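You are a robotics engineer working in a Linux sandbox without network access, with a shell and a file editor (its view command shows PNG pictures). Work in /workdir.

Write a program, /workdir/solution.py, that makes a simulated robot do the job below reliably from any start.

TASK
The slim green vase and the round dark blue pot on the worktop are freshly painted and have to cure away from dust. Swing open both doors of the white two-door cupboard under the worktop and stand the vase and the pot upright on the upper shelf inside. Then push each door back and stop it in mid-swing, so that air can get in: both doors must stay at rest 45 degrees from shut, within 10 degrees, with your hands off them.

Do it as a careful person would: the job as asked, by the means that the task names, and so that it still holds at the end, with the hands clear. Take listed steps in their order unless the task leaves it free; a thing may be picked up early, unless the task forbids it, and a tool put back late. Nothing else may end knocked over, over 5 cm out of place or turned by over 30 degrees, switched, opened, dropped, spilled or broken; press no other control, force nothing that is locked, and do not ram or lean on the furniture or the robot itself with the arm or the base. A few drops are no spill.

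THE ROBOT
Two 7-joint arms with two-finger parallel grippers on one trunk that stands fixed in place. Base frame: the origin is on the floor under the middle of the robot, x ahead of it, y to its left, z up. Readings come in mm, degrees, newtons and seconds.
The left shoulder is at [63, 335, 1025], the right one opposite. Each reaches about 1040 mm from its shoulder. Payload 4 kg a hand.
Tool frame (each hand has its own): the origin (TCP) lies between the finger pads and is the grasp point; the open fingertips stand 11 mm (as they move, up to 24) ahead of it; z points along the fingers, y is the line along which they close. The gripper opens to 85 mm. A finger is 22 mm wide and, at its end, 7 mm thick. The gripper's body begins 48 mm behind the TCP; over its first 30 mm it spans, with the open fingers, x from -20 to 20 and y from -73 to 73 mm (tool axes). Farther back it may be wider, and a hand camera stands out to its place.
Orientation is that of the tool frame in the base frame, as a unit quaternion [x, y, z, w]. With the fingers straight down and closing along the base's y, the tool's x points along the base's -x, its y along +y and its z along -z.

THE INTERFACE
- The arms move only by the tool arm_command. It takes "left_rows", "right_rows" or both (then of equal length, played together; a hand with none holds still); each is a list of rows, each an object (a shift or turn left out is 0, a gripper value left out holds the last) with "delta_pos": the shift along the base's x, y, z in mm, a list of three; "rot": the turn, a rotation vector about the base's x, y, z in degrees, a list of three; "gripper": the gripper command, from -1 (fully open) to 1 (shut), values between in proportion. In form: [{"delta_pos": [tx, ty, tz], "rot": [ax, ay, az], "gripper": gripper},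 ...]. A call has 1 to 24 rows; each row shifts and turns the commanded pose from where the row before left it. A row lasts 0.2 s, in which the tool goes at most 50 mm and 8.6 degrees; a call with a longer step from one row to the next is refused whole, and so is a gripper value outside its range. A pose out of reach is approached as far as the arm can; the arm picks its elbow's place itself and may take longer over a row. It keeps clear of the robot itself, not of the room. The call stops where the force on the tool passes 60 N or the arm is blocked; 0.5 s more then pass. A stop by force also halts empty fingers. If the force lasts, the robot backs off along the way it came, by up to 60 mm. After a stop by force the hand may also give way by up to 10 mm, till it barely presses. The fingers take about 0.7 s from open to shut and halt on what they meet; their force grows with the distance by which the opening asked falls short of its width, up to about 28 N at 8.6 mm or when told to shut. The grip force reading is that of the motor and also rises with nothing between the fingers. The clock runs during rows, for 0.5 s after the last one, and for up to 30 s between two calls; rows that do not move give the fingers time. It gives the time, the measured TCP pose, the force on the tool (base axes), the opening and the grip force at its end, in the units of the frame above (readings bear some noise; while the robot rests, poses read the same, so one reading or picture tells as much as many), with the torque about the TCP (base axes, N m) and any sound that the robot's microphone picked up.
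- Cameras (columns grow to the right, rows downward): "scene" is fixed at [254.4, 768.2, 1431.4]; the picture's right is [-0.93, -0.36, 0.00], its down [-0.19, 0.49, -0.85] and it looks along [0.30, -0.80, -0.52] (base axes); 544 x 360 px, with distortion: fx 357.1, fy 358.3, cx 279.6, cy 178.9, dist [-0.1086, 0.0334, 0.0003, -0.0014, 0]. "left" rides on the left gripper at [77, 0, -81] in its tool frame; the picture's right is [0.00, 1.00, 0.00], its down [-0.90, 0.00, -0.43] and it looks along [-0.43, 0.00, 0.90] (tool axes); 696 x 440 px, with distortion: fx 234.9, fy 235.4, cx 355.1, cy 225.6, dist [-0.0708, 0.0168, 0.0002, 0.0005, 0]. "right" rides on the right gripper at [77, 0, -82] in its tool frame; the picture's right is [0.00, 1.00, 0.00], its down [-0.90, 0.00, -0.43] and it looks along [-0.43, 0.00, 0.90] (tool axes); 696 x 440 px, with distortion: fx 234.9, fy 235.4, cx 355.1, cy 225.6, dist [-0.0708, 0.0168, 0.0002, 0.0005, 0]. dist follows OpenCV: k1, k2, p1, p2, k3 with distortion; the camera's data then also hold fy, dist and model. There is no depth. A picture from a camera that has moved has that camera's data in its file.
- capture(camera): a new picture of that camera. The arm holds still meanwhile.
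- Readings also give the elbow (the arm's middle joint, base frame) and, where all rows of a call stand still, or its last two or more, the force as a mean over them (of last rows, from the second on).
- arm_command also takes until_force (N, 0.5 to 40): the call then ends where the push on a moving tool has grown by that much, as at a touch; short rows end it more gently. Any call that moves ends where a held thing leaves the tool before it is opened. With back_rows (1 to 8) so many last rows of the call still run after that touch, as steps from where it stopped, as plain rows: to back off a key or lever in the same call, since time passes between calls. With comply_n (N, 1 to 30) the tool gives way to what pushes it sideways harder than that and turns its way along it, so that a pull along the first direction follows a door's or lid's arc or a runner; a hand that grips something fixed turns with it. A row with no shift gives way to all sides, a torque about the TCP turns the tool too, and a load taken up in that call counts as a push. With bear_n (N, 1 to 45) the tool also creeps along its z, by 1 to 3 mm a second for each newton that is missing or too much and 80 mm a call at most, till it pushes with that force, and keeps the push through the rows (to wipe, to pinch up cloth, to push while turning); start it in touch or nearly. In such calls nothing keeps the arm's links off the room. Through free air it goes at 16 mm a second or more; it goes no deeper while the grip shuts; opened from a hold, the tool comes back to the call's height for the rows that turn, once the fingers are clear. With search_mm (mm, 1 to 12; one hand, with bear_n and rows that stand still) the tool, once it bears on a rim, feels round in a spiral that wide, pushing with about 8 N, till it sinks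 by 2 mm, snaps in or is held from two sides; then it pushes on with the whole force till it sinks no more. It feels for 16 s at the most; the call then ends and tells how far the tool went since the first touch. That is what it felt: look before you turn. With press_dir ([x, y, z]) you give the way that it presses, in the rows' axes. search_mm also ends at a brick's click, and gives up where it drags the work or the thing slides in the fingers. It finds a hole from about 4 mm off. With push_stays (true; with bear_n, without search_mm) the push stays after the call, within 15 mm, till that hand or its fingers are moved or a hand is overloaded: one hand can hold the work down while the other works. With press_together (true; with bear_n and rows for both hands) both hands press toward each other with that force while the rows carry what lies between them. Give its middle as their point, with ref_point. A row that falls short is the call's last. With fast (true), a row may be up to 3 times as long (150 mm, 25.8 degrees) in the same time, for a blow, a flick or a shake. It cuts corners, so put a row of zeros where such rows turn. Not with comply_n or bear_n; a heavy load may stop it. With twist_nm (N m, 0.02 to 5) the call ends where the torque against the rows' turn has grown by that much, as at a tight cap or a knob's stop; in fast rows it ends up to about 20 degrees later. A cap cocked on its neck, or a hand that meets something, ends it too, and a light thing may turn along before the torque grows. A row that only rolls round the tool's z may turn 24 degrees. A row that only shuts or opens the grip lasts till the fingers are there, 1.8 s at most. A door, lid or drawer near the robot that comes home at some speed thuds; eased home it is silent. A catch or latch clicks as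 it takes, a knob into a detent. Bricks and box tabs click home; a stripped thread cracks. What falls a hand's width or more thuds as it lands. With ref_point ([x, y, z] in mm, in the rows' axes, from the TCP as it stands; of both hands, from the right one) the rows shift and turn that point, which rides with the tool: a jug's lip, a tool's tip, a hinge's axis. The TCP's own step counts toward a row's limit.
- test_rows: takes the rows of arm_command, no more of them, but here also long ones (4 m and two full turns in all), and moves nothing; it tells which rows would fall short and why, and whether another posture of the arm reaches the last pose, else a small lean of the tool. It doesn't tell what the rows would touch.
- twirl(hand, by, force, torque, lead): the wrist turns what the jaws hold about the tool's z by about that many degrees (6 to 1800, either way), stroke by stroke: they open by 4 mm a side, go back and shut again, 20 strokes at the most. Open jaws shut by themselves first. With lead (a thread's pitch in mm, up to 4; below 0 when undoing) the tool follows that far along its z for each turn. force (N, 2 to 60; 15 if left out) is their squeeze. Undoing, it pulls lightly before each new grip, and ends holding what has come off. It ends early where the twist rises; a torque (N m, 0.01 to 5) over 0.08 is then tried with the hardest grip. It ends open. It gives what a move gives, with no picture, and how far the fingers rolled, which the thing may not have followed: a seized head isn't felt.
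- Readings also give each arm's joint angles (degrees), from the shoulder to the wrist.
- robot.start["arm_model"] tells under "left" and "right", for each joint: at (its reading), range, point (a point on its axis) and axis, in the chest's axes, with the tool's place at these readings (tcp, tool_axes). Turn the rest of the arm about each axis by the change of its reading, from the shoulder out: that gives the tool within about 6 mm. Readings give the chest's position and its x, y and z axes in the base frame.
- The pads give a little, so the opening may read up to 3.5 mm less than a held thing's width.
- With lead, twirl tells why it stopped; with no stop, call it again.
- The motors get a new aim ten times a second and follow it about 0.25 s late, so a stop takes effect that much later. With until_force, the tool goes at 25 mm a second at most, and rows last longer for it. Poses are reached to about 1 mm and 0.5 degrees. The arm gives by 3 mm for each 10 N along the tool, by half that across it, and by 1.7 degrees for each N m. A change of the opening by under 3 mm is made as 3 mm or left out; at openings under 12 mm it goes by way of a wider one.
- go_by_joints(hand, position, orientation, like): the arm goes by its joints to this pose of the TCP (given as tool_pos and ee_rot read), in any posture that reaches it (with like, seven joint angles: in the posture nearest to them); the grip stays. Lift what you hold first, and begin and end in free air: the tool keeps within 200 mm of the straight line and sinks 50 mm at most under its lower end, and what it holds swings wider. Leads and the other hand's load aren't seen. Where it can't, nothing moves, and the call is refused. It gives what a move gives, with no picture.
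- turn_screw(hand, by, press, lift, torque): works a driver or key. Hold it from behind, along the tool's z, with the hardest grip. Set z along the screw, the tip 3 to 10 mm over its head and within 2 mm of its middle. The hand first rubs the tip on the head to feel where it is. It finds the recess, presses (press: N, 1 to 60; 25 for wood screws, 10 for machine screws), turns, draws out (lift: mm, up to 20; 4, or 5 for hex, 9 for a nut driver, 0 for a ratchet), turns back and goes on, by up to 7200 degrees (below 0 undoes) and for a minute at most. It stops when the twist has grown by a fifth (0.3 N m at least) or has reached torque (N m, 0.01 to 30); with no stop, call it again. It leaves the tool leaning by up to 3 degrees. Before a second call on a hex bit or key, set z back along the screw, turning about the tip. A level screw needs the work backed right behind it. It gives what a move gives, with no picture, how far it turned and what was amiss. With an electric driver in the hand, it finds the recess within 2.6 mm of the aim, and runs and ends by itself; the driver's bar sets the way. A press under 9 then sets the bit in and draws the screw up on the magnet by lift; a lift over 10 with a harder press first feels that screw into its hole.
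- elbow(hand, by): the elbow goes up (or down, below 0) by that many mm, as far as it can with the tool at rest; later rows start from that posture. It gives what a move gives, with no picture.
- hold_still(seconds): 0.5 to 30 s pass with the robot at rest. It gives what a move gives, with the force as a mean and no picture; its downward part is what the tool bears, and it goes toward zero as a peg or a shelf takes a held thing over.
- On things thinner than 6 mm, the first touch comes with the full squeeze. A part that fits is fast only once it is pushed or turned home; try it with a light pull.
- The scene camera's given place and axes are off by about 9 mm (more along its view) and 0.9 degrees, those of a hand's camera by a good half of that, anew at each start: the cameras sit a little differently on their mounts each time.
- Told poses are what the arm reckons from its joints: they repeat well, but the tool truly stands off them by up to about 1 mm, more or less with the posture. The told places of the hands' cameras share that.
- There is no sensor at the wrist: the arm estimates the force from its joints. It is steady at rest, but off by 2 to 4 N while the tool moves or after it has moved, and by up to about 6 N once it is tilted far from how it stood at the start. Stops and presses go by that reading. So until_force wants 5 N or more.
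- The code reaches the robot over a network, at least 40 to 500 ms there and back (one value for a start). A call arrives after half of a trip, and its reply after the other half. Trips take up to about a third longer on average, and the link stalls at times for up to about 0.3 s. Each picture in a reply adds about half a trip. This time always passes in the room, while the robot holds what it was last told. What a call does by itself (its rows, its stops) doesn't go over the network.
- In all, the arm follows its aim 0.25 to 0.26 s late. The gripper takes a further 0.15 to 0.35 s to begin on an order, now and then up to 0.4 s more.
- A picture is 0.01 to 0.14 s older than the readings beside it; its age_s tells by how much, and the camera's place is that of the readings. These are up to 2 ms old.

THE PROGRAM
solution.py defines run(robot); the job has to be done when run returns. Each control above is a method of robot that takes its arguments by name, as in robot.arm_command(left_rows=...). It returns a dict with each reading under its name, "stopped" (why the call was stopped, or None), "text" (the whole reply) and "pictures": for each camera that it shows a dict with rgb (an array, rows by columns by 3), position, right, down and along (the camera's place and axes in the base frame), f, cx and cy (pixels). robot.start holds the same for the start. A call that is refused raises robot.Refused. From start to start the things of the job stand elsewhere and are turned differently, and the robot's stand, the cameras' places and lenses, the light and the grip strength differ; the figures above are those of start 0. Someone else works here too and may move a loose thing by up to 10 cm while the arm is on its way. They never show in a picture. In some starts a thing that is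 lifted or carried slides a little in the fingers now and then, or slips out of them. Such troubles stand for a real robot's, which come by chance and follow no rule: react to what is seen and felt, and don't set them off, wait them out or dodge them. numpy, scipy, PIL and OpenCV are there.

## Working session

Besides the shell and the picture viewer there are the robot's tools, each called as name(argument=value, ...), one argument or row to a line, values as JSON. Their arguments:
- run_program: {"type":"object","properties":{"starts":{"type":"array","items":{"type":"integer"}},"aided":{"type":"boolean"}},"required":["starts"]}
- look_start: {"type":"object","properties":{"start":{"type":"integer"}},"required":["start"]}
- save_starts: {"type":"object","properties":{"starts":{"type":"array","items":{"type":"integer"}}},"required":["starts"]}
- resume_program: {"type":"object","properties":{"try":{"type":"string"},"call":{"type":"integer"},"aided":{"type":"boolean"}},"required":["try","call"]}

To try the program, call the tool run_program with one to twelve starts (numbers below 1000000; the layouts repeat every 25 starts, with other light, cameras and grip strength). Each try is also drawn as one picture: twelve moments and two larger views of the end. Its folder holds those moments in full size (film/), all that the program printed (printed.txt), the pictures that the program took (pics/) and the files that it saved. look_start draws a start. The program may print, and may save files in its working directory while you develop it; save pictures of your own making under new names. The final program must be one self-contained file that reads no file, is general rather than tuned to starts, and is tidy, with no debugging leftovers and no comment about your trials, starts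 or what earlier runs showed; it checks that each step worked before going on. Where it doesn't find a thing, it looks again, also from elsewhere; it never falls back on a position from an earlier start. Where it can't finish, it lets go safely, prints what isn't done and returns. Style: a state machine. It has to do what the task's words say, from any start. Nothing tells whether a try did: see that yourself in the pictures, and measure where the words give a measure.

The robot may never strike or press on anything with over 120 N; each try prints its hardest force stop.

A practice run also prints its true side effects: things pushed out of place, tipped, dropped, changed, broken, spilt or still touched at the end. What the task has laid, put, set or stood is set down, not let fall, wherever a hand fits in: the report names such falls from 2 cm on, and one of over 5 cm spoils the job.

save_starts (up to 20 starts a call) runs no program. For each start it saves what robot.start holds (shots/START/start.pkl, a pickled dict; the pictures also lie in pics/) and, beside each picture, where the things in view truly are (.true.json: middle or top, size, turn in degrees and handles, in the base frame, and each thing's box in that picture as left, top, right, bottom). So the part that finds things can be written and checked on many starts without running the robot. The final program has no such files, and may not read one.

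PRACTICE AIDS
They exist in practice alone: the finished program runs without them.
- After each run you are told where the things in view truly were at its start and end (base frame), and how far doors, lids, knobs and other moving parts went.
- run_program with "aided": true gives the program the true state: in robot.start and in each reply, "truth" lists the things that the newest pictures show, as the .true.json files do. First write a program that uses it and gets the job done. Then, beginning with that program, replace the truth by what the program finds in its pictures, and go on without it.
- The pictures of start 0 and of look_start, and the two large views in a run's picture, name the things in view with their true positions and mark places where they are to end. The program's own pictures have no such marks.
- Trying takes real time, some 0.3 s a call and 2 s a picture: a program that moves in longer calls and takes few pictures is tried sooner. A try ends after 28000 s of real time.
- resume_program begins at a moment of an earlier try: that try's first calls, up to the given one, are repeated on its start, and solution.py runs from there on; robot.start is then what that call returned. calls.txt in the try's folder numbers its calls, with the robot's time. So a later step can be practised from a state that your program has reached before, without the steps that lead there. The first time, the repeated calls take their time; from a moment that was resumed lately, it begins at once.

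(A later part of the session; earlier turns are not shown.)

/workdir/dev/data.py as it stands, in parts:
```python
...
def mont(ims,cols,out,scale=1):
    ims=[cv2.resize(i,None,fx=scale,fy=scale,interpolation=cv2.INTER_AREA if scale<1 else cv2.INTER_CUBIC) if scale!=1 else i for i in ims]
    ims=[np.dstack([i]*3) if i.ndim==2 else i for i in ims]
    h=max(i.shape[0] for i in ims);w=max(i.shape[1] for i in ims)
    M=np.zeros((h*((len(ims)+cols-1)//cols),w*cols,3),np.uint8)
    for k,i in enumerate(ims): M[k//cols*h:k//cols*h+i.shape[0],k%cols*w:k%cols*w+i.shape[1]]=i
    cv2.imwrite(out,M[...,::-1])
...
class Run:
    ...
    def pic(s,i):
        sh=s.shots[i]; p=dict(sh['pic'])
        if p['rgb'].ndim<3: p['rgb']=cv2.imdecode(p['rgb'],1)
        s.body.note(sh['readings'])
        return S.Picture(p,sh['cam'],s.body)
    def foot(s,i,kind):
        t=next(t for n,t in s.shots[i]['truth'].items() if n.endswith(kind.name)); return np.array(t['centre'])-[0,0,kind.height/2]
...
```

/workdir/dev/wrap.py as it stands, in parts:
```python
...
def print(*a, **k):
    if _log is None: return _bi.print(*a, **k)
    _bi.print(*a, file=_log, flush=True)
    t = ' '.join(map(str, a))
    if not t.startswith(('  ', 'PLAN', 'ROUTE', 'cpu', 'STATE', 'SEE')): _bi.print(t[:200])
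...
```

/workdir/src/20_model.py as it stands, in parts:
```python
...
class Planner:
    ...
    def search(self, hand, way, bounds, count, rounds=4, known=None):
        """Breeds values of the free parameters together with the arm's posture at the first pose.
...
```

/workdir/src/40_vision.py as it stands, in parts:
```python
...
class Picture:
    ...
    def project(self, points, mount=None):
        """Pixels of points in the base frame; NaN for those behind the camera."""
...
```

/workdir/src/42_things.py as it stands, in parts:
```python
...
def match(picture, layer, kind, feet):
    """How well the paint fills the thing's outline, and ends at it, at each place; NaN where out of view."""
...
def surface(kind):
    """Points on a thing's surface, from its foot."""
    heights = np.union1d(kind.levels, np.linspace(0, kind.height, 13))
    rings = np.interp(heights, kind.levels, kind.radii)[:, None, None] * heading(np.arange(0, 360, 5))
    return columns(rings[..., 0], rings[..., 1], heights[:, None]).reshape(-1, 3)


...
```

run_program(
  starts=[100,108,112],
  aided=true,
)

```text
start 100: the program ran to its end; ended at 424 s after 156 calls; force stops 0; side effects: none; picture: runs/014_start100/film.png
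truly, at the start (base frame, mm): left paint cupboard door middle [657.0, 3.0, 490.0], turned to 0.0 degrees (shut 0.0, open 108.0); right paint cupboard door middle [657.0, -445.0, 490.0], turned to 0.0 degrees (shut 0.0, open 108.0); poured vase middle [773.0, -236.0, 945.0], turned -84.0 degrees; marbled pot middle [888.0, -110.0, 920.0], turned 8.0 degrees; kitchen scale tare button middle [784.0, 30.0, 889.0], slid to -0.0 (shut 0.0, open 2.0); kitchen scale middle [870.0, 85.0, 879.0], turned -90.0 degrees
truly, at the end (base frame, mm): left paint cupboard door middle [497.0, 61.0, 490.0], turned to 44.5 degrees (shut 0.0, open 108.0); right paint cupboard door middle [495.0, -505.0, 490.0], turned to 45.2 degrees (shut 0.0, open 108.0); poured vase middle [780.0, -77.0, 575.0], turned -65.0 degrees; top paint cupboard shelf top [930.0, -221.0, 500.0], turned -90.0 degrees; marbled pot middle [784.0, -485.0, 550.0], turned 2.0 degrees
truly, parts that move: left paint cupboard door turns from 0 (shut) to 108 (open) degrees: 0 at the start, 0 to 97 on the way, 44.5 at the end; right paint cupboard door turns from 0 (shut) to 108 (open) degrees: 0 at the start, 0 to 95.6 on the way, 45.2 at the end; kitchen scale tare button slides from 0 (shut) to 2 (open) mm: -0 at the start, -0 to -0 on the way, -0 at the end; top supply chest drawer slides from 0 (shut) to 445 (open) mm: 0 at the start, 0 to 0 on the way, 0 at the end
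The left door stands at 44.5 degrees.
The right door stands at 45.2 degrees.
The job is done.

start 108: the program ran to its end; ended at 455 s after 157 calls; force stops 0; side effects: none; picture: runs/014_start108/film.png
truly, at the start (base frame, mm): left paint cupboard door middle [604.0, 254.0, 490.0], turned to 0.0 degrees (shut 0.0, open 108.0); right paint cupboard door middle [921.0, -63.0, 490.0], turned to 0.0 degrees (shut 0.0, open 108.0); poured vase middle [810.0, 144.0, 945.0], turned -174.0 degrees; marbled pot middle [884.0, 246.0, 920.0], turned -44.0 degrees; kitchen scale tare button middle [762.0, 276.0, 889.0], slid to -0.0 (shut 0.0, open 2.0)
truly, at the end (base frame, mm): left paint cupboard door middle [450.0, 183.0, 490.0], turned to 44.3 degrees (shut 0.0, open 108.0); right paint cupboard door middle [849.0, -218.0, 490.0], turned to 44.7 degrees (shut 0.0, open 108.0); poured vase middle [802.0, 229.0, 575.0], turned -165.0 degrees; top paint cupboard shelf top [955.0, 289.0, 500.0], turned -45.0 degrees; marbled pot middle [652.0, 377.0, 550.0], turned -17.0 degrees; sponge middle [177.0, 841.0, 886.0]
truly, parts that move: left paint cupboard door turns from 0 (shut) to 108 (open) degrees: 0 at the start, 0 to 78.9 on the way, 44.3 at the end; right paint cupboard door turns from 0 (shut) to 108 (open) degrees: 0 at the start, 0 to 89.7 on the way, 44.7 at the end; kitchen scale tare button slides from 0 (shut) to 2 (open) mm: -0 at the start, -0 to -0 on the way, -0 at the end; top supply chest drawer slides from 0 (shut) to 445 (open) mm: 0 at the start, 0 to 0 on the way, 0 at the end; second supply chest drawer slides from 0 (shut) to 445 (open) mm: 0 at the start, 0 to 0 on the way, 0 at the end; third supply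 chest drawer slides from 0 (shut) to 445 (open) mm: 0 at the start, 0 to 0 on the way, 0 at the end
The left door stands at 44.0 degrees.
The right door stands at 44.2 degrees.
The job is done.

start 112: the program ran to its end; ended at 385 s after 146 calls; force stops 0; side effects: none; picture: runs/014_start112/film.png
truly, at the start (base frame, mm): left paint cupboard door middle [707.0, 303.0, 490.0], turned to 0.0 degrees (shut 0.0, open 108.0); right paint cupboard door middle [707.0, -145.0, 490.0], turned to 0.0 degrees (shut 0.0, open 108.0); poured vase middle [719.0, -244.0, 945.0], turned -114.0 degrees; marbled pot middle [800.0, 79.0, 920.0], turned 0.0 degrees
truly, at the end (base frame, mm): left paint cupboard door middle [547.0, 361.0, 490.0], turned to 44.5 degrees (shut 0.0, open 108.0); right paint cupboard door middle [544.0, -206.0, 490.0], turned to 45.5 degrees (shut 0.0, open 108.0); poured vase middle [833.0, 82.0, 575.0], turned -124.0 degrees; marbled pot middle [818.0, -102.0, 550.0], turned -8.0 degrees
truly, parts that move: left paint cupboard door turns from 0 (shut) to 108 (open) degrees: 0 at the start, 0 to 96.8 on the way, 44.5 at the end; right paint cupboard door turns from 0 (shut) to 108 (open) degrees: 0 at the start, 0 to 96.5 on the way, 45.5 at the end; kitchen scale tare button slides from 0 (shut) to 2 (open) mm: -0 at the start, -0 to -0 on the way, -0 at the end
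The left door stands at 44.5 degrees.
The right door stands at 45.2 degrees.
The job is done.
```

```bash
cd /workdir && cat > dev/digest.py <<'EOF'
import sys,glob,re
for p in sorted(glob.glob(f'/workdir/runs/{sys.argv[1]}_start*')):
    L=open(p+'/log.txt').read().split('\n'); out=[]
    marg=[re.search(r'margin (\S+)',l)[1] for l in L if l.startswith('PLAN the')]
    sag=[l.split()[2] for l in L if l.startswith('SEE sag')]
    bad=[l[:150] for l in L if l.startswith(('Setback','Not done','  REFUSED')) or 'sound' in l or 'heard' in l or re.match(r'SEE (still_there|on_shelf|fix_cupboard) \(?False',l) or re.match(r"SEE measure_door \('\w+', False",l)]
    widths=[];st=''
    for l in L:
        if l.startswith('STATE'):
            st=l.split()[1]
            if st=='grip': widths.append([])
        elif st in('grip','carry') and (m:=re.search(r' w([\d.]+) ',l)): widths[-1].append(float(m[1]))
    print(p.split('start')[-1],'m',' '.join(m[1:] if m[0]=='0' else '1' for m in marg),'| sag',*[s[:s.find('.')] for s in sag],'| w',*[f'{w[0]:.0f}>{w[-1]:.0f}' for w in widths if w],'|',L[-2])
    for b in bad: print('    ',b)
EOF
python3 dev/digest.py 014; grep -E '^(SEE|PLAN the)' runs/014_start108/log.txt | cut -c1-200
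```

```text
100 m .93 1 1 1 .82 .60 1 1 | sag -0 -0 5 7 | w 41>41 11>10 | cpu 113
108 m 1 1 1 .30 1 .88 .65 1 1 | sag -3 6 -0 4 | w 40>40 10>9 | cpu 72
112 m 1 1 1 1 .86 .87 1 1 | sag -1 1 5 3 | w 41>40 11>11 | cpu 71
SEE fix_cupboard (True, array([752.9,  87.6,  44.8])) 1.9s
SEE fix_cupboard (True, array([755.1,  90.4,  44.9])) 0.6s
SEE scan_worktop (['vase', 'pot', 'tub'], {'vase': array([810.1, 144.9, 870. ]), 'pot': array([883.5, 245.8, 870. ]), 'tub': array([1081.7,   43.1,  870. ])}) 1.7s
PLAN the left handle left margin 1.00 merit 0.89 2.3s {'slant': 0.5, 'pitch': 25, 'twist': -0.1} [  55   77    0   59 -115  -79   44] 
SEE fix_cupboard (True, array([754.8,  90.8,  45. ])) 0.8s
PLAN the left door's edge left margin 1.00 merit 0.91 2.6s {'along_first': 369, 'along_last': 369, 'pitch_first': 81, 'pitch_last': 80} [  17   47  -38   66 -148  -83   24] 
SEE measure_door ('left', True, np.float64(32.0)) 0.0s
SEE measure_door ('left', True, np.float64(78.5)) 0.0s
PLAN the right handle right margin 1.00 merit 0.94 2.9s {'slant': -1.3, 'pitch': 22, 'twist': 0.1} [ 16  67   6 108  33 -67  -8] 
PLAN the right door's edge right margin 0.30 merit 0.25 19.1s {'along_first': 420, 'along_last': 420, 'pitch_first': 46, 'pitch_last': 43} [ 53  38  31  99  40  19 -82] push12:jump=0.3 push10:hand9/ri
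PLAN the right door's edge right margin 1.00 merit 0.91 1.6s {'along_first': 371, 'along_last': 372, 'pitch_first': 110, 'pitch_last': 112} [ 51  60  75  66 124 -69  -2] 
SEE measure_door ('right', True, np.float64(31.25)) 0.0s
SEE measure_door ('right', True, np.float64(89.75)) 0.0s
SEE scan_worktop (['vase', 'pot'], {'vase': array([810.1, 144.9, 870. ]), 'pot': array([883.5, 245.8, 870. ]), 'tub': array([1081.7,   43.1,  870. ])}) 0.5s
PLAN the vase left margin 0.88 merit 0.71 4.3s {'slant': -8, 'pitch': 18, 'lift': 44, 'out_u': -180, 'out_share': 0.9, 'shelf_u': 134, 'shelf_v': 57, 'shelf_slant': -5} [  51   49   13   64   67   70 
SEE scan_worktop (['vase', 'pot', 'tub'], {'vase': array([809.1, 142.4, 870. ]), 'pot': array([885.1, 244.5, 870. ]), 'tub': array([1064.5,   26.9,  870. ])}) 0.5s
SEE scan_worktop (['vase'], {'vase': array([809.7, 142.5, 870. ]), 'pot': array([885.1, 244.5, 870. ]), 'tub': array([1064.5,   26.9,  870. ])}) 0.4s
SEE still_there True 0.1s
SEE sag -3.1 0.3s
SEE sag 6.8 0.3s
SEE on_shelf (True, array([801.1, 228.8, 500. ])) 0.3s
SEE scan_worktop (['pot'], {'vase': array([801.1, 228.8, 500. ]), 'pot': array([885.1, 244.5, 870. ]), 'tub': array([1064.5,   26.9,  870. ])}) 0.2s
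PLAN the pot left margin 0.65 merit 0.48 9.6s {'slant': -15, 'pitch': 38, 'lift': 43, 'out_u': -162, 'out_share': 0.5, 'shelf_u': 134, 'shelf_v': 209, 'shelf_slant': 4} [   8   39  -27   71 -108  -60 
SEE scan_worktop (['pot', 'tub'], {'vase': array([801.1, 228.8, 500. ]), 'pot': array([882. , 245.8, 870. ]), 'tub': array([1087.1,   26.9,  870. ])}) 0.5s
SEE scan_worktop (['pot'], {'vase': array([801.1, 228.8, 500. ]), 'pot': array([880.9, 245.5, 870. ]), 'tub': array([1087.1,   26.9,  870. ])}) 0.4s
SEE still_there True 0.1s
SEE sag -0.9 0.3s
SEE sag 4.0 0.3s
SEE on_shelf (True, array([655.9, 381.6, 500. ])) 0.5s
PLAN the left door's edge left margin 1.00 merit 0.84 2.2s {'along_first': 356, 'along_last': 355, 'pitch_first': 70, 'pitch_last': 72} [  35   19  -40  117 -150  -65   31] 
SEE measure_door ('left', True, np.float64(78.5)) 0.0s
SEE measure_door ('left', True, np.float64(44.25)) 0.0s
PLAN the right door's edge right margin 1.00 merit 0.77 0.9s {'along_first': 376, 'along_last': 352, 'pitch_first': 111, 'pitch_last': 106} [ -9  72  83  21  83 -98  72] 
SEE measure_door ('right', True, np.float64(89.75)) 0.0s
SEE measure_door ('right', True, np.float64(44.5)) 0.0s
SEE measure_door ('left', True, np.float64(44.0)) 0.0s
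SEE measure_door ('right', True, np.float64(44.25)) 0.0s
```

View /workdir/runs/014_start108/film.png

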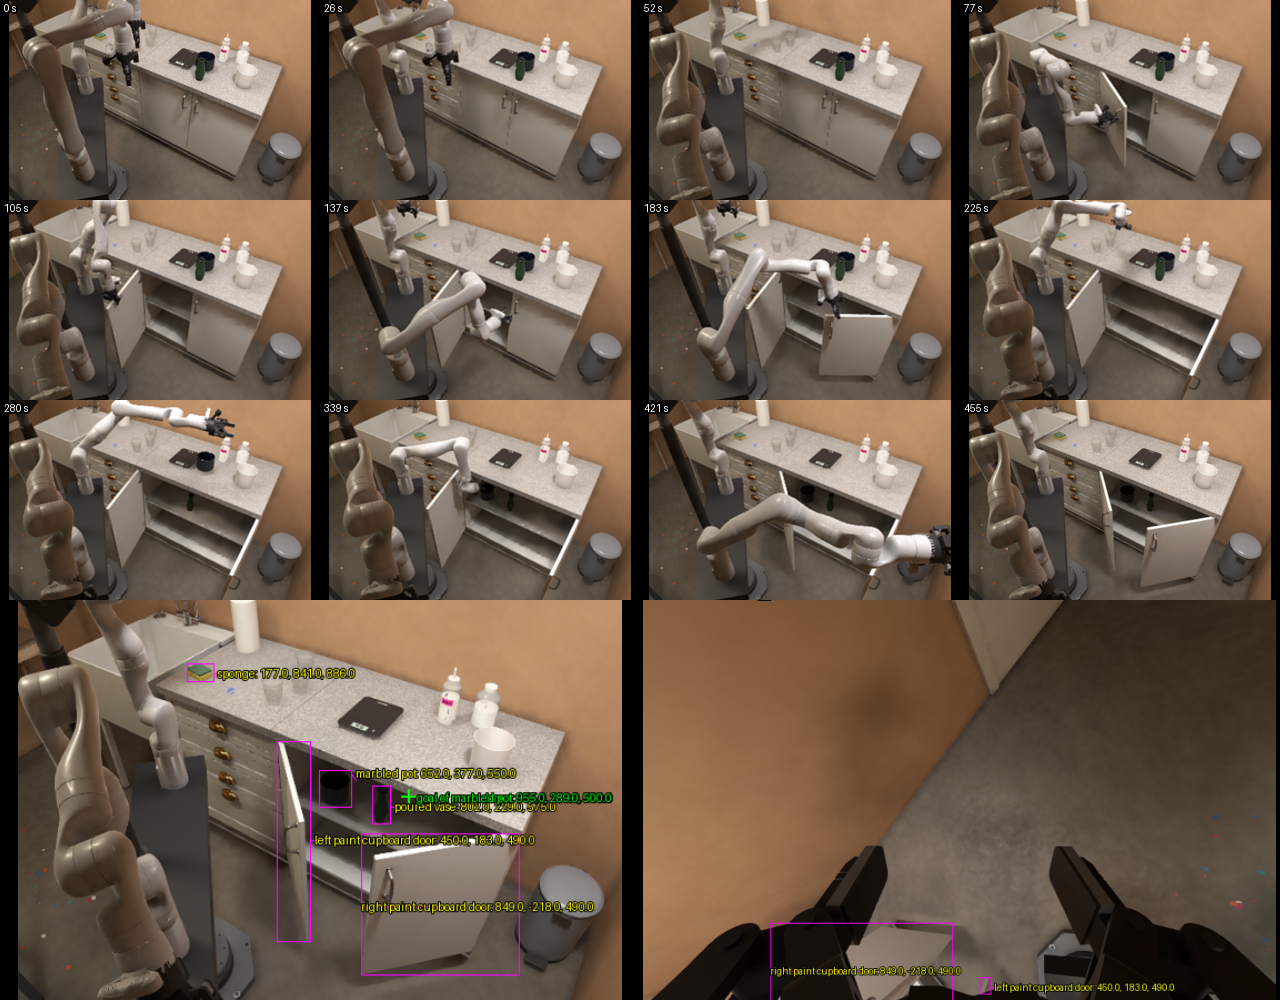

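run_program(
  starts=[101,102,103,104,105,106,107,109,110,111,113,114],
  aided=true,
)

```text
start 101: the program ran to its end; ended at 377 s after 158 calls; force stops 0; side effects: none; picture: runs/015_start101/film.png
truly, at the start (base frame, mm): left paint cupboard door middle [657.0, 103.0, 490.0], turned to 0.0 degrees (shut 0.0, open 108.0); right paint cupboard door middle [657.0, -345.0, 490.0], turned to 0.0 degrees (shut 0.0, open 108.0); poured vase middle [670.0, -244.0, 945.0], turned -131.0 degrees; marbled pot middle [882.0, -220.0, 920.0], turned -172.0 degrees; rinse tub middle [830.0, -428.0, 930.0], turned 0.0 degrees
truly, at the end (base frame, mm): left paint cupboard door middle [497.0, 161.0, 490.0], turned to 44.4 degrees (shut 0.0, open 108.0); right paint cupboard door middle [496.0, -404.0, 490.0], turned to 44.8 degrees (shut 0.0, open 108.0); poured vase middle [780.0, -175.0, 575.0], turned -135.0 degrees; marbled pot middle [776.0, 105.0, 550.0], turned 175.0 degrees
truly, parts that move: left paint cupboard door turns from 0 (shut) to 108 (open) degrees: 0 at the start, 0 to 96.6 on the way, 44.4 at the end; right paint cupboard door turns from 0 (shut) to 108 (open) degrees: 0 at the start, 0 to 96.8 on the way, 44.8 at the end; top supply chest drawer slides from 0 (shut) to 445 (open) mm: 0 at the start, 0 to 0 on the way, 0 at the end; second supply chest drawer slides from 0 (shut) to 445 (open) mm: 0 at the start, 0 to 0 on the way, 0 at the end; third supply chest drawer slides from 0 (shut) to 445 (open) mm: 0 at the start, 0 to 0 on the way, 0 at the end; kitchen scale tare button slides from 0 (shut) to 2 (open) mm: -0 at the start, -0 to -0 on the way, -0 at the end
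The left door stands at 44.0 degrees.
The right door stands at 44.5 degrees.
The job is done.

start 102: the program ran to its end; ended at 405 s after 152 calls; force stops 0; side effects: none; picture: runs/015_start102/film.png
truly, at the start (base frame, mm): left paint cupboard door middle [657.0, 3.0, 490.0], turned to 0.0 degrees (shut 0.0, open 108.0); right paint cupboard door middle [657.0, -445.0, 490.0], turned to 0.0 degrees (shut 0.0, open 108.0); poured vase middle [874.0, -138.0, 945.0], turned -37.0 degrees; marbled pot middle [676.0, -253.0, 920.0], turned -177.0 degrees; kitchen scale tare button middle [784.0, 63.0, 889.0], slid to -0.0 (shut 0.0, open 2.0); rinse tub middle [830.0, -332.0, 930.0], turned 0.0 degrees; kitchen scale middle [870.0, 118.0, 879.0], turned -90.0 degrees; mixing cup middle [770.0, 330.0, 917.0], turned 0.0 degrees
truly, at the end (base frame, mm): left paint cupboard door middle [498.0, 61.0, 490.0], turned to 44.4 degrees (shut 0.0, open 108.0); right paint cupboard door middle [495.0, -506.0, 490.0], turned to 45.4 degrees (shut 0.0, open 108.0); top paint cupboard shelf top [930.0, -221.0, 500.0], turned -90.0 degrees; marbled pot middle [785.0, -148.0, 550.0], turned -152.0 degrees
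truly, parts that move: left paint cupboard door turns from 0 (shut) to 108 (open) degrees: 0 at the start, 0 to 97.1 on the way, 44.4 at the end; right paint cupboard door turns from 0 (shut) to 108 (open) degrees: 0 at the start, 0 to 95.6 on the way, 45.4 at the end; kitchen scale tare button slides from 0 (shut) to 2 (open) mm: -0 at the start, -0 to -0 on the way, -0 at the end; top supply chest drawer slides from 0 (shut) to 445 (open) mm: 0 at the start, 0 to 0 on the way, 0 at the end
The left door stands at 44.2 degrees.
The right door stands at 45.0 degrees.
The job is done.

start 103: the program ran to its end; ended at 425 s after 157 calls; force stops 0; side effects: none; picture: runs/015_start103/film.png
truly, at the start (base frame, mm): left paint cupboard door middle [657.0, 403.0, 490.0], turned to 0.0 degrees (shut 0.0, open 108.0); right paint cupboard door middle [657.0, -45.0, 490.0], turned to 0.0 degrees (shut 0.0, open 108.0); poured vase middle [868.0, 221.0, 945.0], turned 60.0 degrees; marbled pot middle [693.0, 250.0, 920.0], turned 0.0 degrees; kitchen scale tare button middle [727.0, 345.0, 889.0], slid to -0.0 (shut 0.0, open 2.0); rinse tub middle [773.0, -50.0, 930.0], turned 0.0 degrees
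truly, at the end (base frame, mm): left paint cupboard door middle [497.0, 462.0, 490.0], turned to 44.6 degrees (shut 0.0, open 108.0); right paint cupboard door middle [495.0, -106.0, 490.0], turned to 45.3 degrees (shut 0.0, open 108.0); poured vase middle [768.0, 4.0, 575.0], turned 89.0 degrees; marbled pot middle [772.0, 138.0, 550.0], turned -5.0 degrees
truly, parts that move: left paint cupboard door turns from 0 (shut) to 108 (open) degrees: 0 at the start, 0 to 97.1 on the way, 44.6 at the end; right paint cupboard door turns from 0 (shut) to 108 (open) degrees: 0 at the start, 0 to 95.5 on the way, 45.3 at the end; kitchen scale tare button slides from 0 (shut) to 2 (open) mm: -0 at the start, -0 to -0 on the way, -0 at the end; top supply chest drawer slides from 0 (shut) to 445 (open) mm: 0 at the start, 0 to 0 on the way, 0 at the end; second supply chest drawer slides from 0 (shut) to 445 (open) mm: 0 at the start, 0 to 0 on the way, 0 at the end
Setback in APPROACH: the planned way is no longer clear
The left door stands at 44.5 degrees.
The right door stands at 45.5 degrees.
The job is done.

start 104: the program ran to its end; ended at 370 s after 147 calls; force stops 0; side effects: none; picture: runs/015_start104/film.png
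truly, at the start (base frame, mm): left paint cupboard door middle [707.0, 253.0, 490.0], turned to 0.0 degrees (shut 0.0, open 108.0); right paint cupboard door middle [707.0, -195.0, 490.0], turned to 0.0 degrees (shut 0.0, open 108.0); poured vase middle [733.0, -105.0, 945.0], turned -30.0 degrees; marbled pot middle [755.0, 52.0, 920.0], turned -104.0 degrees
truly, at the end (base frame, mm): left paint cupboard door middle [548.0, 311.0, 490.0], turned to 44.3 degrees (shut 0.0, open 108.0); right paint cupboard door middle [544.0, -256.0, 490.0], turned to 45.5 degrees (shut 0.0, open 108.0); poured vase middle [834.0, -97.0, 575.0], turned -17.0 degrees
truly, parts that move: left paint cupboard door turns from 0 (shut) to 108 (open) degrees: 0 at the start, 0 to 96.8 on the way, 44.3 at the end; right paint cupboard door turns from 0 (shut) to 108 (open) degrees: 0 at the start, 0 to 96.2 on the way, 45.5 at the end; kitchen scale tare button slides from 0 (shut) to 2 (open) mm: -0 at the start, -0 to -0 on the way, -0 at the end
The left door stands at 44.2 degrees.
The right door stands at 45.8 degrees.
The job is done.

start 105: the program ran to its end; ended at 387 s after 150 calls; force stops 0; side effects: none; picture: runs/015_start105/film.png
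truly, at the start (base frame, mm): left paint cupboard door middle [757.0, 253.0, 490.0], turned to 0.0 degrees (shut 0.0, open 108.0); right paint cupboard door middle [757.0, -195.0, 490.0], turned to 0.0 degrees (shut 0.0, open 108.0); poured vase middle [779.0, -145.0, 945.0], turned 175.0 degrees; marbled pot middle [793.0, 104.0, 920.0], turned -67.0 degrees
truly, at the end (base frame, mm): left paint cupboard door middle [597.0, 312.0, 490.0], turned to 44.6 degrees (shut 0.0, open 108.0); right paint cupboard door middle [595.0, -256.0, 490.0], turned to 45.3 degrees (shut 0.0, open 108.0); poured vase middle [886.0, -65.0, 575.0], turned 174.0 degrees
truly, parts that move: left paint cupboard door turns from 0 (shut) to 108 (open) degrees: 0 at the start, 0 to 96.6 on the way, 44.6 at the end; right paint cupboard door turns from 0 (shut) to 108 (open) degrees: 0 at the start, 0 to 96.3 on the way, 45.3 at the end; kitchen scale tare button slides from 0 (shut) to 2 (open) mm: -0 at the start, -0 to -0 on the way, -0 at the end
The left door stands at 44.2 degrees.
The right door stands at 45.2 degrees.
The job is done.

start 106: the program ran to its end; ended at 402 s after 151 calls; force stops 0; side effects: none; picture: runs/015_start106/film.png
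truly, at the start (base frame, mm): left paint cupboard door middle [707.0, 303.0, 490.0], turned to 0.0 degrees (shut 0.0, open 108.0); right paint cupboard door middle [707.0, -145.0, 490.0], turned to 0.0 degrees (shut 0.0, open 108.0); poured vase middle [724.0, 59.0, 945.0], turned 122.0 degrees; marbled pot middle [800.0, 195.0, 920.0], turned 0.0 degrees
truly, at the end (base frame, mm): left paint cupboard door middle [547.0, 361.0, 490.0], turned to 44.5 degrees (shut 0.0, open 108.0); right paint cupboard door middle [544.0, -207.0, 490.0], turned to 45.8 degrees (shut 0.0, open 108.0); poured vase middle [839.0, -122.0, 575.0], turned 130.0 degrees; marbled pot middle [825.0, 158.0, 550.0], turned 27.0 degrees
truly, parts that move: left paint cupboard door turns from 0 (shut) to 108 (open) degrees: 0 at the start, 0 to 96.4 on the way, 44.5 at the end; right paint cupboard door turns from 0 (shut) to 108 (open) degrees: 0 at the start, 0 to 96.1 on the way, 45.8 at the end; kitchen scale tare button slides from 0 (shut) to 2 (open) mm: -0 at the start, -0 to -0 on the way, -0 at the end
The left door stands at 44.2 degrees.
The right door stands at 46.0 degrees.
The job is done.

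start 107: the program ran to its end; ended at 389 s after 153 calls; force stops 0; side effects: none; picture: runs/015_start107/film.png
truly, at the start (base frame, mm): left paint cupboard door middle [757.0, 203.0, 490.0], turned to 0.0 degrees (shut 0.0, open 108.0); right paint cupboard door middle [757.0, -245.0, 490.0], turned to 0.0 degrees (shut 0.0, open 108.0); poured vase middle [804.0, -289.0, 945.0], turned 80.0 degrees; marbled pot middle [850.0, -42.0, 920.0], turned 0.0 degrees
truly, at the end (base frame, mm): left paint cupboard door middle [597.0, 262.0, 490.0], turned to 44.6 degrees (shut 0.0, open 108.0); right paint cupboard door middle [596.0, -304.0, 490.0], turned to 44.9 degrees (shut 0.0, open 108.0); poured vase middle [885.0, -162.0, 575.0], turned 97.0 degrees; marbled pot middle [874.0, -24.0, 550.0], turned -42.0 degrees
truly, parts that move: left paint cupboard door turns from 0 (shut) to 108 (open) degrees: 0 at the start, 0 to 96.7 on the way, 44.6 at the end; right paint cupboard door turns from 0 (shut) to 108 (open) degrees: 0 at the start, 0 to 95.8 on the way, 44.9 at the end; top supply chest drawer slides from 0 (shut) to 445 (open) mm: 0 at the start, 0 to 0 on the way, 0 at the end; kitchen scale tare button slides from 0 (shut) to 2 (open) mm: -0 at the start, -0 to -0 on the way, -0 at the end; second supply chest drawer slides from 0 (shut) to 445 (open) mm: 0 at the start, 0 to 0 on the way, 0 at the end
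The left door stands at 44.5 degrees.
The right door stands at 45.0 degrees.
The job is done.

start 109: the program ran to its end; ended at 369 s after 150 calls; force stops 0; side effects: none; picture: runs/015_start109/film.png
truly, at the start (base frame, mm): left paint cupboard door middle [757.0, 253.0, 490.0], turned to 0.0 degrees (shut 0.0, open 108.0); right paint cupboard door middle [757.0, -195.0, 490.0], turned to 0.0 degrees (shut 0.0, open 108.0); poured vase middle [766.0, -45.0, 945.0], turned 173.0 degrees; marbled pot middle [833.0, 146.0, 920.0], turned 20.0 degrees
truly, at the end (base frame, mm): left paint cupboard door middle [597.0, 311.0, 490.0], turned to 44.4 degrees (shut 0.0, open 108.0); right paint cupboard door middle [597.0, -253.0, 490.0], turned to 44.5 degrees (shut 0.0, open 108.0); poured vase middle [885.0, 53.0, 575.0], turned 172.0 degrees
truly, parts that move: left paint cupboard door turns from 0 (shut) to 108 (open) degrees: 0 at the start, 0 to 96.5 on the way, 44.4 at the end; right paint cupboard door turns from 0 (shut) to 108 (open) degrees: 0 at the start, 0 to 95.8 on the way, 44.5 at the end; kitchen scale tare button slides from 0 (shut) to 2 (open) mm: -0 at the start, -0 to -0 on the way, -0 at the end; second supply chest drawer slides from 0 (shut) to 445 (open) mm: 0 at the start, 0 to 0 on the way, 0 at the end; top supply chest drawer slides from 0 (shut) to 445 (open) mm: 0 at the start, 0 to 0 on the way, 0 at the end; third supply chest drawer slides from 0 (shut) to 445 (open) mm: 0 at the start, 0 to 0 on the way, 0 at the end
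The left door stands at 44.0 degrees.
The right door stands at 44.8 degrees.
The job is done.

start 110: the program ran to its end; ended at 423 s after 152 calls; force stops 0; side effects: none; picture: runs/015_start110/film.png
truly, at the start (base frame, mm): left paint cupboard door middle [757.0, 253.0, 490.0], turned to 0.0 degrees (shut 0.0, open 108.0); right paint cupboard door middle [757.0, -195.0, 490.0], turned to 0.0 degrees (shut 0.0, open 108.0); poured vase middle [761.0, -79.0, 945.0], turned 126.0 degrees; marbled pot middle [850.0, 235.0, 920.0], turned 0.0 degrees
truly, at the end (base frame, mm): left paint cupboard door middle [597.0, 312.0, 490.0], turned to 44.6 degrees (shut 0.0, open 108.0); right paint cupboard door middle [594.0, -256.0, 490.0], turned to 45.5 degrees (shut 0.0, open 108.0); poured vase middle [887.0, -93.0, 575.0], turned 129.0 degrees; marbled pot middle [874.0, 143.0, 550.0], turned 2.0 degrees
truly, parts that move: left paint cupboard door turns from 0 (shut) to 108 (open) degrees: 0 at the start, 0 to 97 on the way, 44.6 at the end; right paint cupboard door turns from 0 (shut) to 108 (open) degrees: 0 at the start, 0 to 95.5 on the way, 45.5 at the end; kitchen scale tare button slides from 0 (shut) to 2 (open) mm: -0 at the start, -0 to -0 on the way, -0 at the end
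The left door stands at 44.5 degrees.
The right door stands at 45.5 degrees.
The job is done.

start 111: the program ran to its end; ended at 363 s after 147 calls; force stops 0; side effects: none; picture: runs/015_start111/film.png
truly, at the start (base frame, mm): left paint cupboard door middle [707.0, 253.0, 490.0], turned to 0.0 degrees (shut 0.0, open 108.0); right paint cupboard door middle [707.0, -195.0, 490.0], turned to 0.0 degrees (shut 0.0, open 108.0); poured vase middle [764.0, -153.0, 945.0], turned 99.0 degrees; marbled pot middle [909.0, -114.0, 920.0], turned 5.0 degrees
truly, at the end (base frame, mm): left paint cupboard door middle [546.0, 312.0, 490.0], turned to 44.9 degrees (shut 0.0, open 108.0); right paint cupboard door middle [544.0, -256.0, 490.0], turned to 45.5 degrees (shut 0.0, open 108.0); marbled pot middle [832.0, -98.0, 550.0], turned -22.0 degrees
truly, parts that move: left paint cupboard door turns from 0 (shut) to 108 (open) degrees: 0 at the start, 0 to 97 on the way, 44.9 at the end; right paint cupboard door turns from 0 (shut) to 108 (open) degrees: 0 at the start, 0 to 95.5 on the way, 45.5 at the end; kitchen scale tare button slides from 0 (shut) to 2 (open) mm: -0 at the start, -0 to -0 on the way, -0 at the end
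The left door stands at 44.8 degrees.
The right door stands at 45.2 degrees.
The job is done.

start 113: the program ran to its end; ended at 419 s after 159 calls; force stops 0; side effects: none; picture: runs/015_start113/film.png
truly, at the start (base frame, mm): left paint cupboard door middle [604.0, 325.0, 490.0], turned to 0.0 degrees (shut 0.0, open 108.0); right paint cupboard door middle [921.0, 8.0, 490.0], turned to 0.0 degrees (shut 0.0, open 108.0); poured vase middle [873.0, 355.0, 945.0], turned -8.0 degrees; marbled pot middle [713.0, 267.0, 920.0], turned 104.0 degrees
truly, at the end (base frame, mm): left paint cupboard door middle [449.0, 253.0, 490.0], turned to 44.7 degrees (shut 0.0, open 108.0); right paint cupboard door middle [849.0, -146.0, 490.0], turned to 44.6 degrees (shut 0.0, open 108.0); poured vase middle [795.0, 289.0, 575.0], turned 47.0 degrees; top paint cupboard shelf top [955.0, 360.0, 500.0], turned -45.0 degrees; marbled pot middle [692.0, 412.0, 550.0], turned 88.0 degrees; sponge middle [177.0, 912.0, 886.0]; mixing cup middle [453.0, 636.0, 917.0], turned 45.0 degrees
truly, parts that move: left paint cupboard door turns from 0 (shut) to 108 (open) degrees: 0 at the start, 0 to 79.3 on the way, 44.7 at the end; right paint cupboard door turns from 0 (shut) to 108 (open) degrees: 0 at the start, 0 to 95 on the way, 44.6 at the end; kitchen scale tare button slides from 0 (shut) to 2 (open) mm: -0 at the start, -0 to -0 on the way, -0 at the end; top supply chest drawer slides from 0 (shut) to 445 (open) mm: 0 at the start, 0 to 0 on the way, 0 at the end
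The left door stands at 44.5 degrees.
The right door stands at 44.2 degrees.
The job is done.

start 114: the program ran to its end; ended at 449 s after 168 calls; force stops 0; side effects: none; picture: runs/015_start114/film.png
truly, at the start (base frame, mm): left paint cupboard door middle [657.0, 403.0, 490.0], turned to 0.0 degrees (shut 0.0, open 108.0); right paint cupboard door middle [657.0, -45.0, 490.0], turned to 0.0 degrees (shut 0.0, open 108.0); poured vase middle [858.0, -28.0, 945.0], turned 71.0 degrees; marbled pot middle [750.0, 128.0, 920.0], turned 0.0 degrees
truly, at the end (base frame, mm): left paint cupboard door middle [498.0, 461.0, 490.0], turned to 44.3 degrees (shut 0.0, open 108.0); right paint cupboard door middle [495.0, -105.0, 490.0], turned to 45.3 degrees (shut 0.0, open 108.0); poured vase middle [762.0, -107.0, 575.0], turned 106.0 degrees; marbled pot middle [779.0, 83.0, 550.0], turned 20.0 degrees
truly, parts that move: left paint cupboard door turns from 0 (shut) to 108 (open) degrees: 0 at the start, 0 to 96.4 on the way, 44.3 at the end; right paint cupboard door turns from 0 (shut) to 108 (open) degrees: 0 at the start, 0 to 96 on the way, 45.3 at the end; kitchen scale tare button slides from 0 (shut) to 2 (open) mm: -0 at the start, -0 to -0 on the way, -0 at the end; top supply chest drawer slides from 0 (shut) to 445 (open) mm: 0 at the start, 0 to 0 on the way, 0 at the end
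Setback in APPROACH: the pot has been moved
The left door stands at 44.2 degrees.
The right door stands at 45.2 degrees.
The job is done.
```

```bash
cd /workdir && python3 dev/digest.py 015; grep -n -B14 -A12 'Setback' runs/015_start114/log.txt | cut -c1-230; echo; grep -B8 -A6 'Setback' runs/015_start103/log.txt | grep -v go_by | cut -c1-330
```

```text
101 m 1 1 1 1 .88 .78 1 1 | sag 0 -5 4 8 | w 41>40 11>9 | cpu 63
102 m .93 1 1 1 .78 .66 1 1 | sag 3 -2 5 11 | w 40>41 11>8 | cpu 146
     SEE measure_door ('right', False, np.float64(96.25)) 0.0s
103 m 1 1 1 1 .73 .71 .79 1 1 | sag -2 10 5 3 | w 40>40 10>10 | cpu 148
     Setback in APPROACH: the planned way is no longer clear
104 m .99 1 1 1 .88 .80 1 1 | sag -0 -2 1 4 | w 40>40 12>8 | cpu 76
105 m 1 1 1 1 .88 .79 1 1 | sag -0 0 3 5 | w 40>40 11>10 | cpu 76
106 m 1 1 1 1 .88 .67 1 1 | sag -1 -1 5 6 | w 40>40 11>10 | cpu 72
107 m 1 1 1 1 .88 .80 1 1 | sag -0 -0 7 7 | w 41>41 10>9 | cpu 78
109 m 1 1 1 1 .84 .76 1 1 | sag -0 1 2 4 | w 40>40 11>8 | cpu 58
110 m 1 1 1 1 .88 .78 1 1 | sag -0 -0 6 6 | w 41>41 12>10 | cpu 58
111 m .99 1 1 1 .88 .70 1 1 | sag -2 -4 1 3 | w 40>40 11>8 | cpu 63
113 m 1 .92 1 .69 .87 .86 .94 .94 | sag -0 -12 1 7 | w 40>40 11>8 | cpu 69
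114 m 1 1 1 1 .63 .83 .65 1 1 | sag -1 -6 2 6 | w 40>40 11>8 | cpu 139
     Setback in APPROACH: the pot has been moved
139-SEE scan_worktop (['pot'], {'vase': array([ 761.5, -110.9,  500. ]), 'pot': array([748.1, 124.5, 870. ]), 'tub': array([ 819.9, -175.6,  870. ])}) 0.3s
140-STATE approach stand the pot on the upper shelf
141-PLAN the pot left margin 0.83 merit 0.58 22.7s {'slant': 36, 'pitch': 38, 'lift': 40, 'out_u': -129, 'out_share': 0.0, 'shelf_u': 126, 'shelf_v': 107, 'shelf_slant': -5} [  38   52  -20   43 -113  -86   89] down6:limit=0.83 do
142-  94 t272 arm_c l [ 118.8  638.1 1025.7] F[ 0.4  0.5 -0.7] w40.0 q[-61  -6   8 118  12  58   9]  
143-  95 t275 go_by l [ 561.9  669.  1155.4] F[1.  1.5 0.3] w40.0 q[-37   9   1  99 -18  22  28] dq 1 
144-  96 t277 go_by l [ 819.4  484.6 1315.8] F[ 0.6  2.3 -0.6] w40.0 q[ -9  23  -2  80 -51 -13  48] dq 3 
145-  97 t280 go_by l [ 868.   277.4 1287.3] F[ 0.8  1.4 -0.2] w40.0 q[ 14  38 -12  62 -82 -50  69] dq 1 
146-  98 t283 go_by l [ 711.7   25.8 1077.7] F[-0.1  0.9  0.2] w40.0 q[  38   52  -21   43 -112  -87   89] dq 2 
147-  99 pic#19 left left:96.3 right:95.8 pot:([750.0, 128.0, 920.0], 0)
148-SEE scan_worktop (['pot', 'tub'], {'vase': array([ 761.5, -110.9,  500. ]), 'pot': array([749.4, 123.7, 870. ]), 'tub': array([ 859.8, -215.7,  870. ])}) 0.6s
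149-PLAN adjust margin 0.83->0.90 
150-  100 t287 arm_c l [ 748.1   51.1 1017.8] F[0.2 2.1 0.4] w40.0 q[  33   56  -21   47 -110  -80   85]  
151-  101 pic#20 left left:96.3 right:95.8 pot:([724.0, 65.0, 920.0], 0)
152-SEE scan_worktop (['pot'], {'vase': array([ 761.5, -110.9,  500. ]), 'pot': array([727.5,  67.8, 870. ]), 'tub': array([ 859.8, -215.7,  870. ])}) 0.4s
153:Setback in APPROACH: the pot has been moved
154-STATE recover stand the pot on the upper shelf
155-  102 t288 arm_c l [ 747.9   51.  1018.4] F[0.3 1.9 0.7] w40.0 q[  33   56  -21   47 -110  -80   85]  
156-  103 t290 arm_c l [ 712.4   24.3 1078.4] F[0.8 1.4 0.1] w40.0 q[  37   52  -22   43 -111  -87   89]  
157-ROUTE left 2 0.5s
158-  104 t293 go_by l [ 867.1  249.7 1268.2] F[-0.1  2.   0.5] w40.0 q[ 15  39 -14  60 -85 -52  70] dq 1 
159-  105 t296 go_by l [ 843.3  441.9 1314.5] F[-0.2  1.6  0. ] w40.0 q[ -9  26 -10  77 -58 -19  51] dq 2 
160-  106 t298 go_by l [ 648.   622.5 1184.5] F[ 0.3  1.6 -0.1] w40.0 q[-29  13   2  94 -33  16  32] dq 2 
161-  107 t301 go_by l [ 268.3  659.5 1038.9] F[ 0.1  1.9 -1.2] w40.0 q[-42  -1  19 112  -4  50  10] dq 11 
162-  108 t303 go_by l [ 65.7 543.8 984.9] F[ 0.5  0.1 -1. ] w40.0 q[-62   4   9 119  13  74  -1] dq 5 
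163-STATE find_thing stand the pot on the upper shelf
164-  109 pic#21 scene left:96.3 right:95.8 pot:([720.0, 55.0, 920.0], 0)
165-SEE scan_worktop (['pot'], {'vase': array([ 761.5, -110.9,  500. ]), 'pot': array([727.5,  67.8, 870. ]), 'tub': array([ 859.8, -215.7,  870. ])}) 0.2s

PLAN the vase right margin 0.73 merit 0.50 6.7s {'slant': 36, 'pitch': 24, 'lift': 43, 'out_u': -117, 'out_share': 0.9, 'shelf_u': 123, 'shelf_v': -208, 'shelf_slant': 10} [ 32  44  -3  67 -18   3  20] down2:limit=0.73 in5:hand8/ceiling=0.74 down1:limit=0.76
ROUTE right 2 0.3s
  75 pic#12 right left:97.0 right:95.5 vase:([868.0, 221.0, 945.0], 0) pot:([693.0, 250.0, 920.0], 0)
SEE scan_worktop (['vase', 'pot'], {'vase': array([866.8, 221.4, 870. ]), 'pot': array([694.7, 216.5, 870. ]), 'tub': array([780.8, -59.9, 870. ])}) 0.9s
Setback in APPROACH: the planned way is no longer clear
STATE recover stand the vase on the upper shelf
STATE find_thing stand the vase on the upper shelf
  78 pic#13 scene left:97.0 right:95.5 vase:([868.0, 221.0, 945.0], 0) pot:([693.0, 250.0, 920.0], 0)
SEE scan_worktop (['vase', 'pot'], {'vase': array([866.8, 221.4, 870. ]), 'pot': array([693.5, 247.3, 870. ]), 'tub': array([780.8, -59.9, 870. ])}) 0.3s
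```

```bash
cd /workdir/dev && cat > t_v.py <<'EOF'
import data,numpy as np,cv2
S=data.S; ims=[]
r=data.Run('/workdir/runs/015_start103'); p=r.pic(12)
im=(np.clip(p.rgb/255,0,1)**0.7*255).astype(np.uint8)
for f,col in ((r.foot(12,S.POT),(255,0,0)),(np.array([694.7,216.5,870]),(0,255,0))):
    pr=p.project(S.surface(S.POT)+f); pr=pr[np.isfinite(pr[:,0])]
    cv2.polylines(im,[cv2.convexHull(pr.astype(np.int32))],True,col,1)
ims.append(im)
r=data.Run('/workdir/runs/015_start114'); ims.append(r.pic(20).rgb.astype(np.uint8))
data.mont(ims,2,'/tmp/m.png',0.9)
EOF
python3 t_v.py
```

```text
(no output)
```

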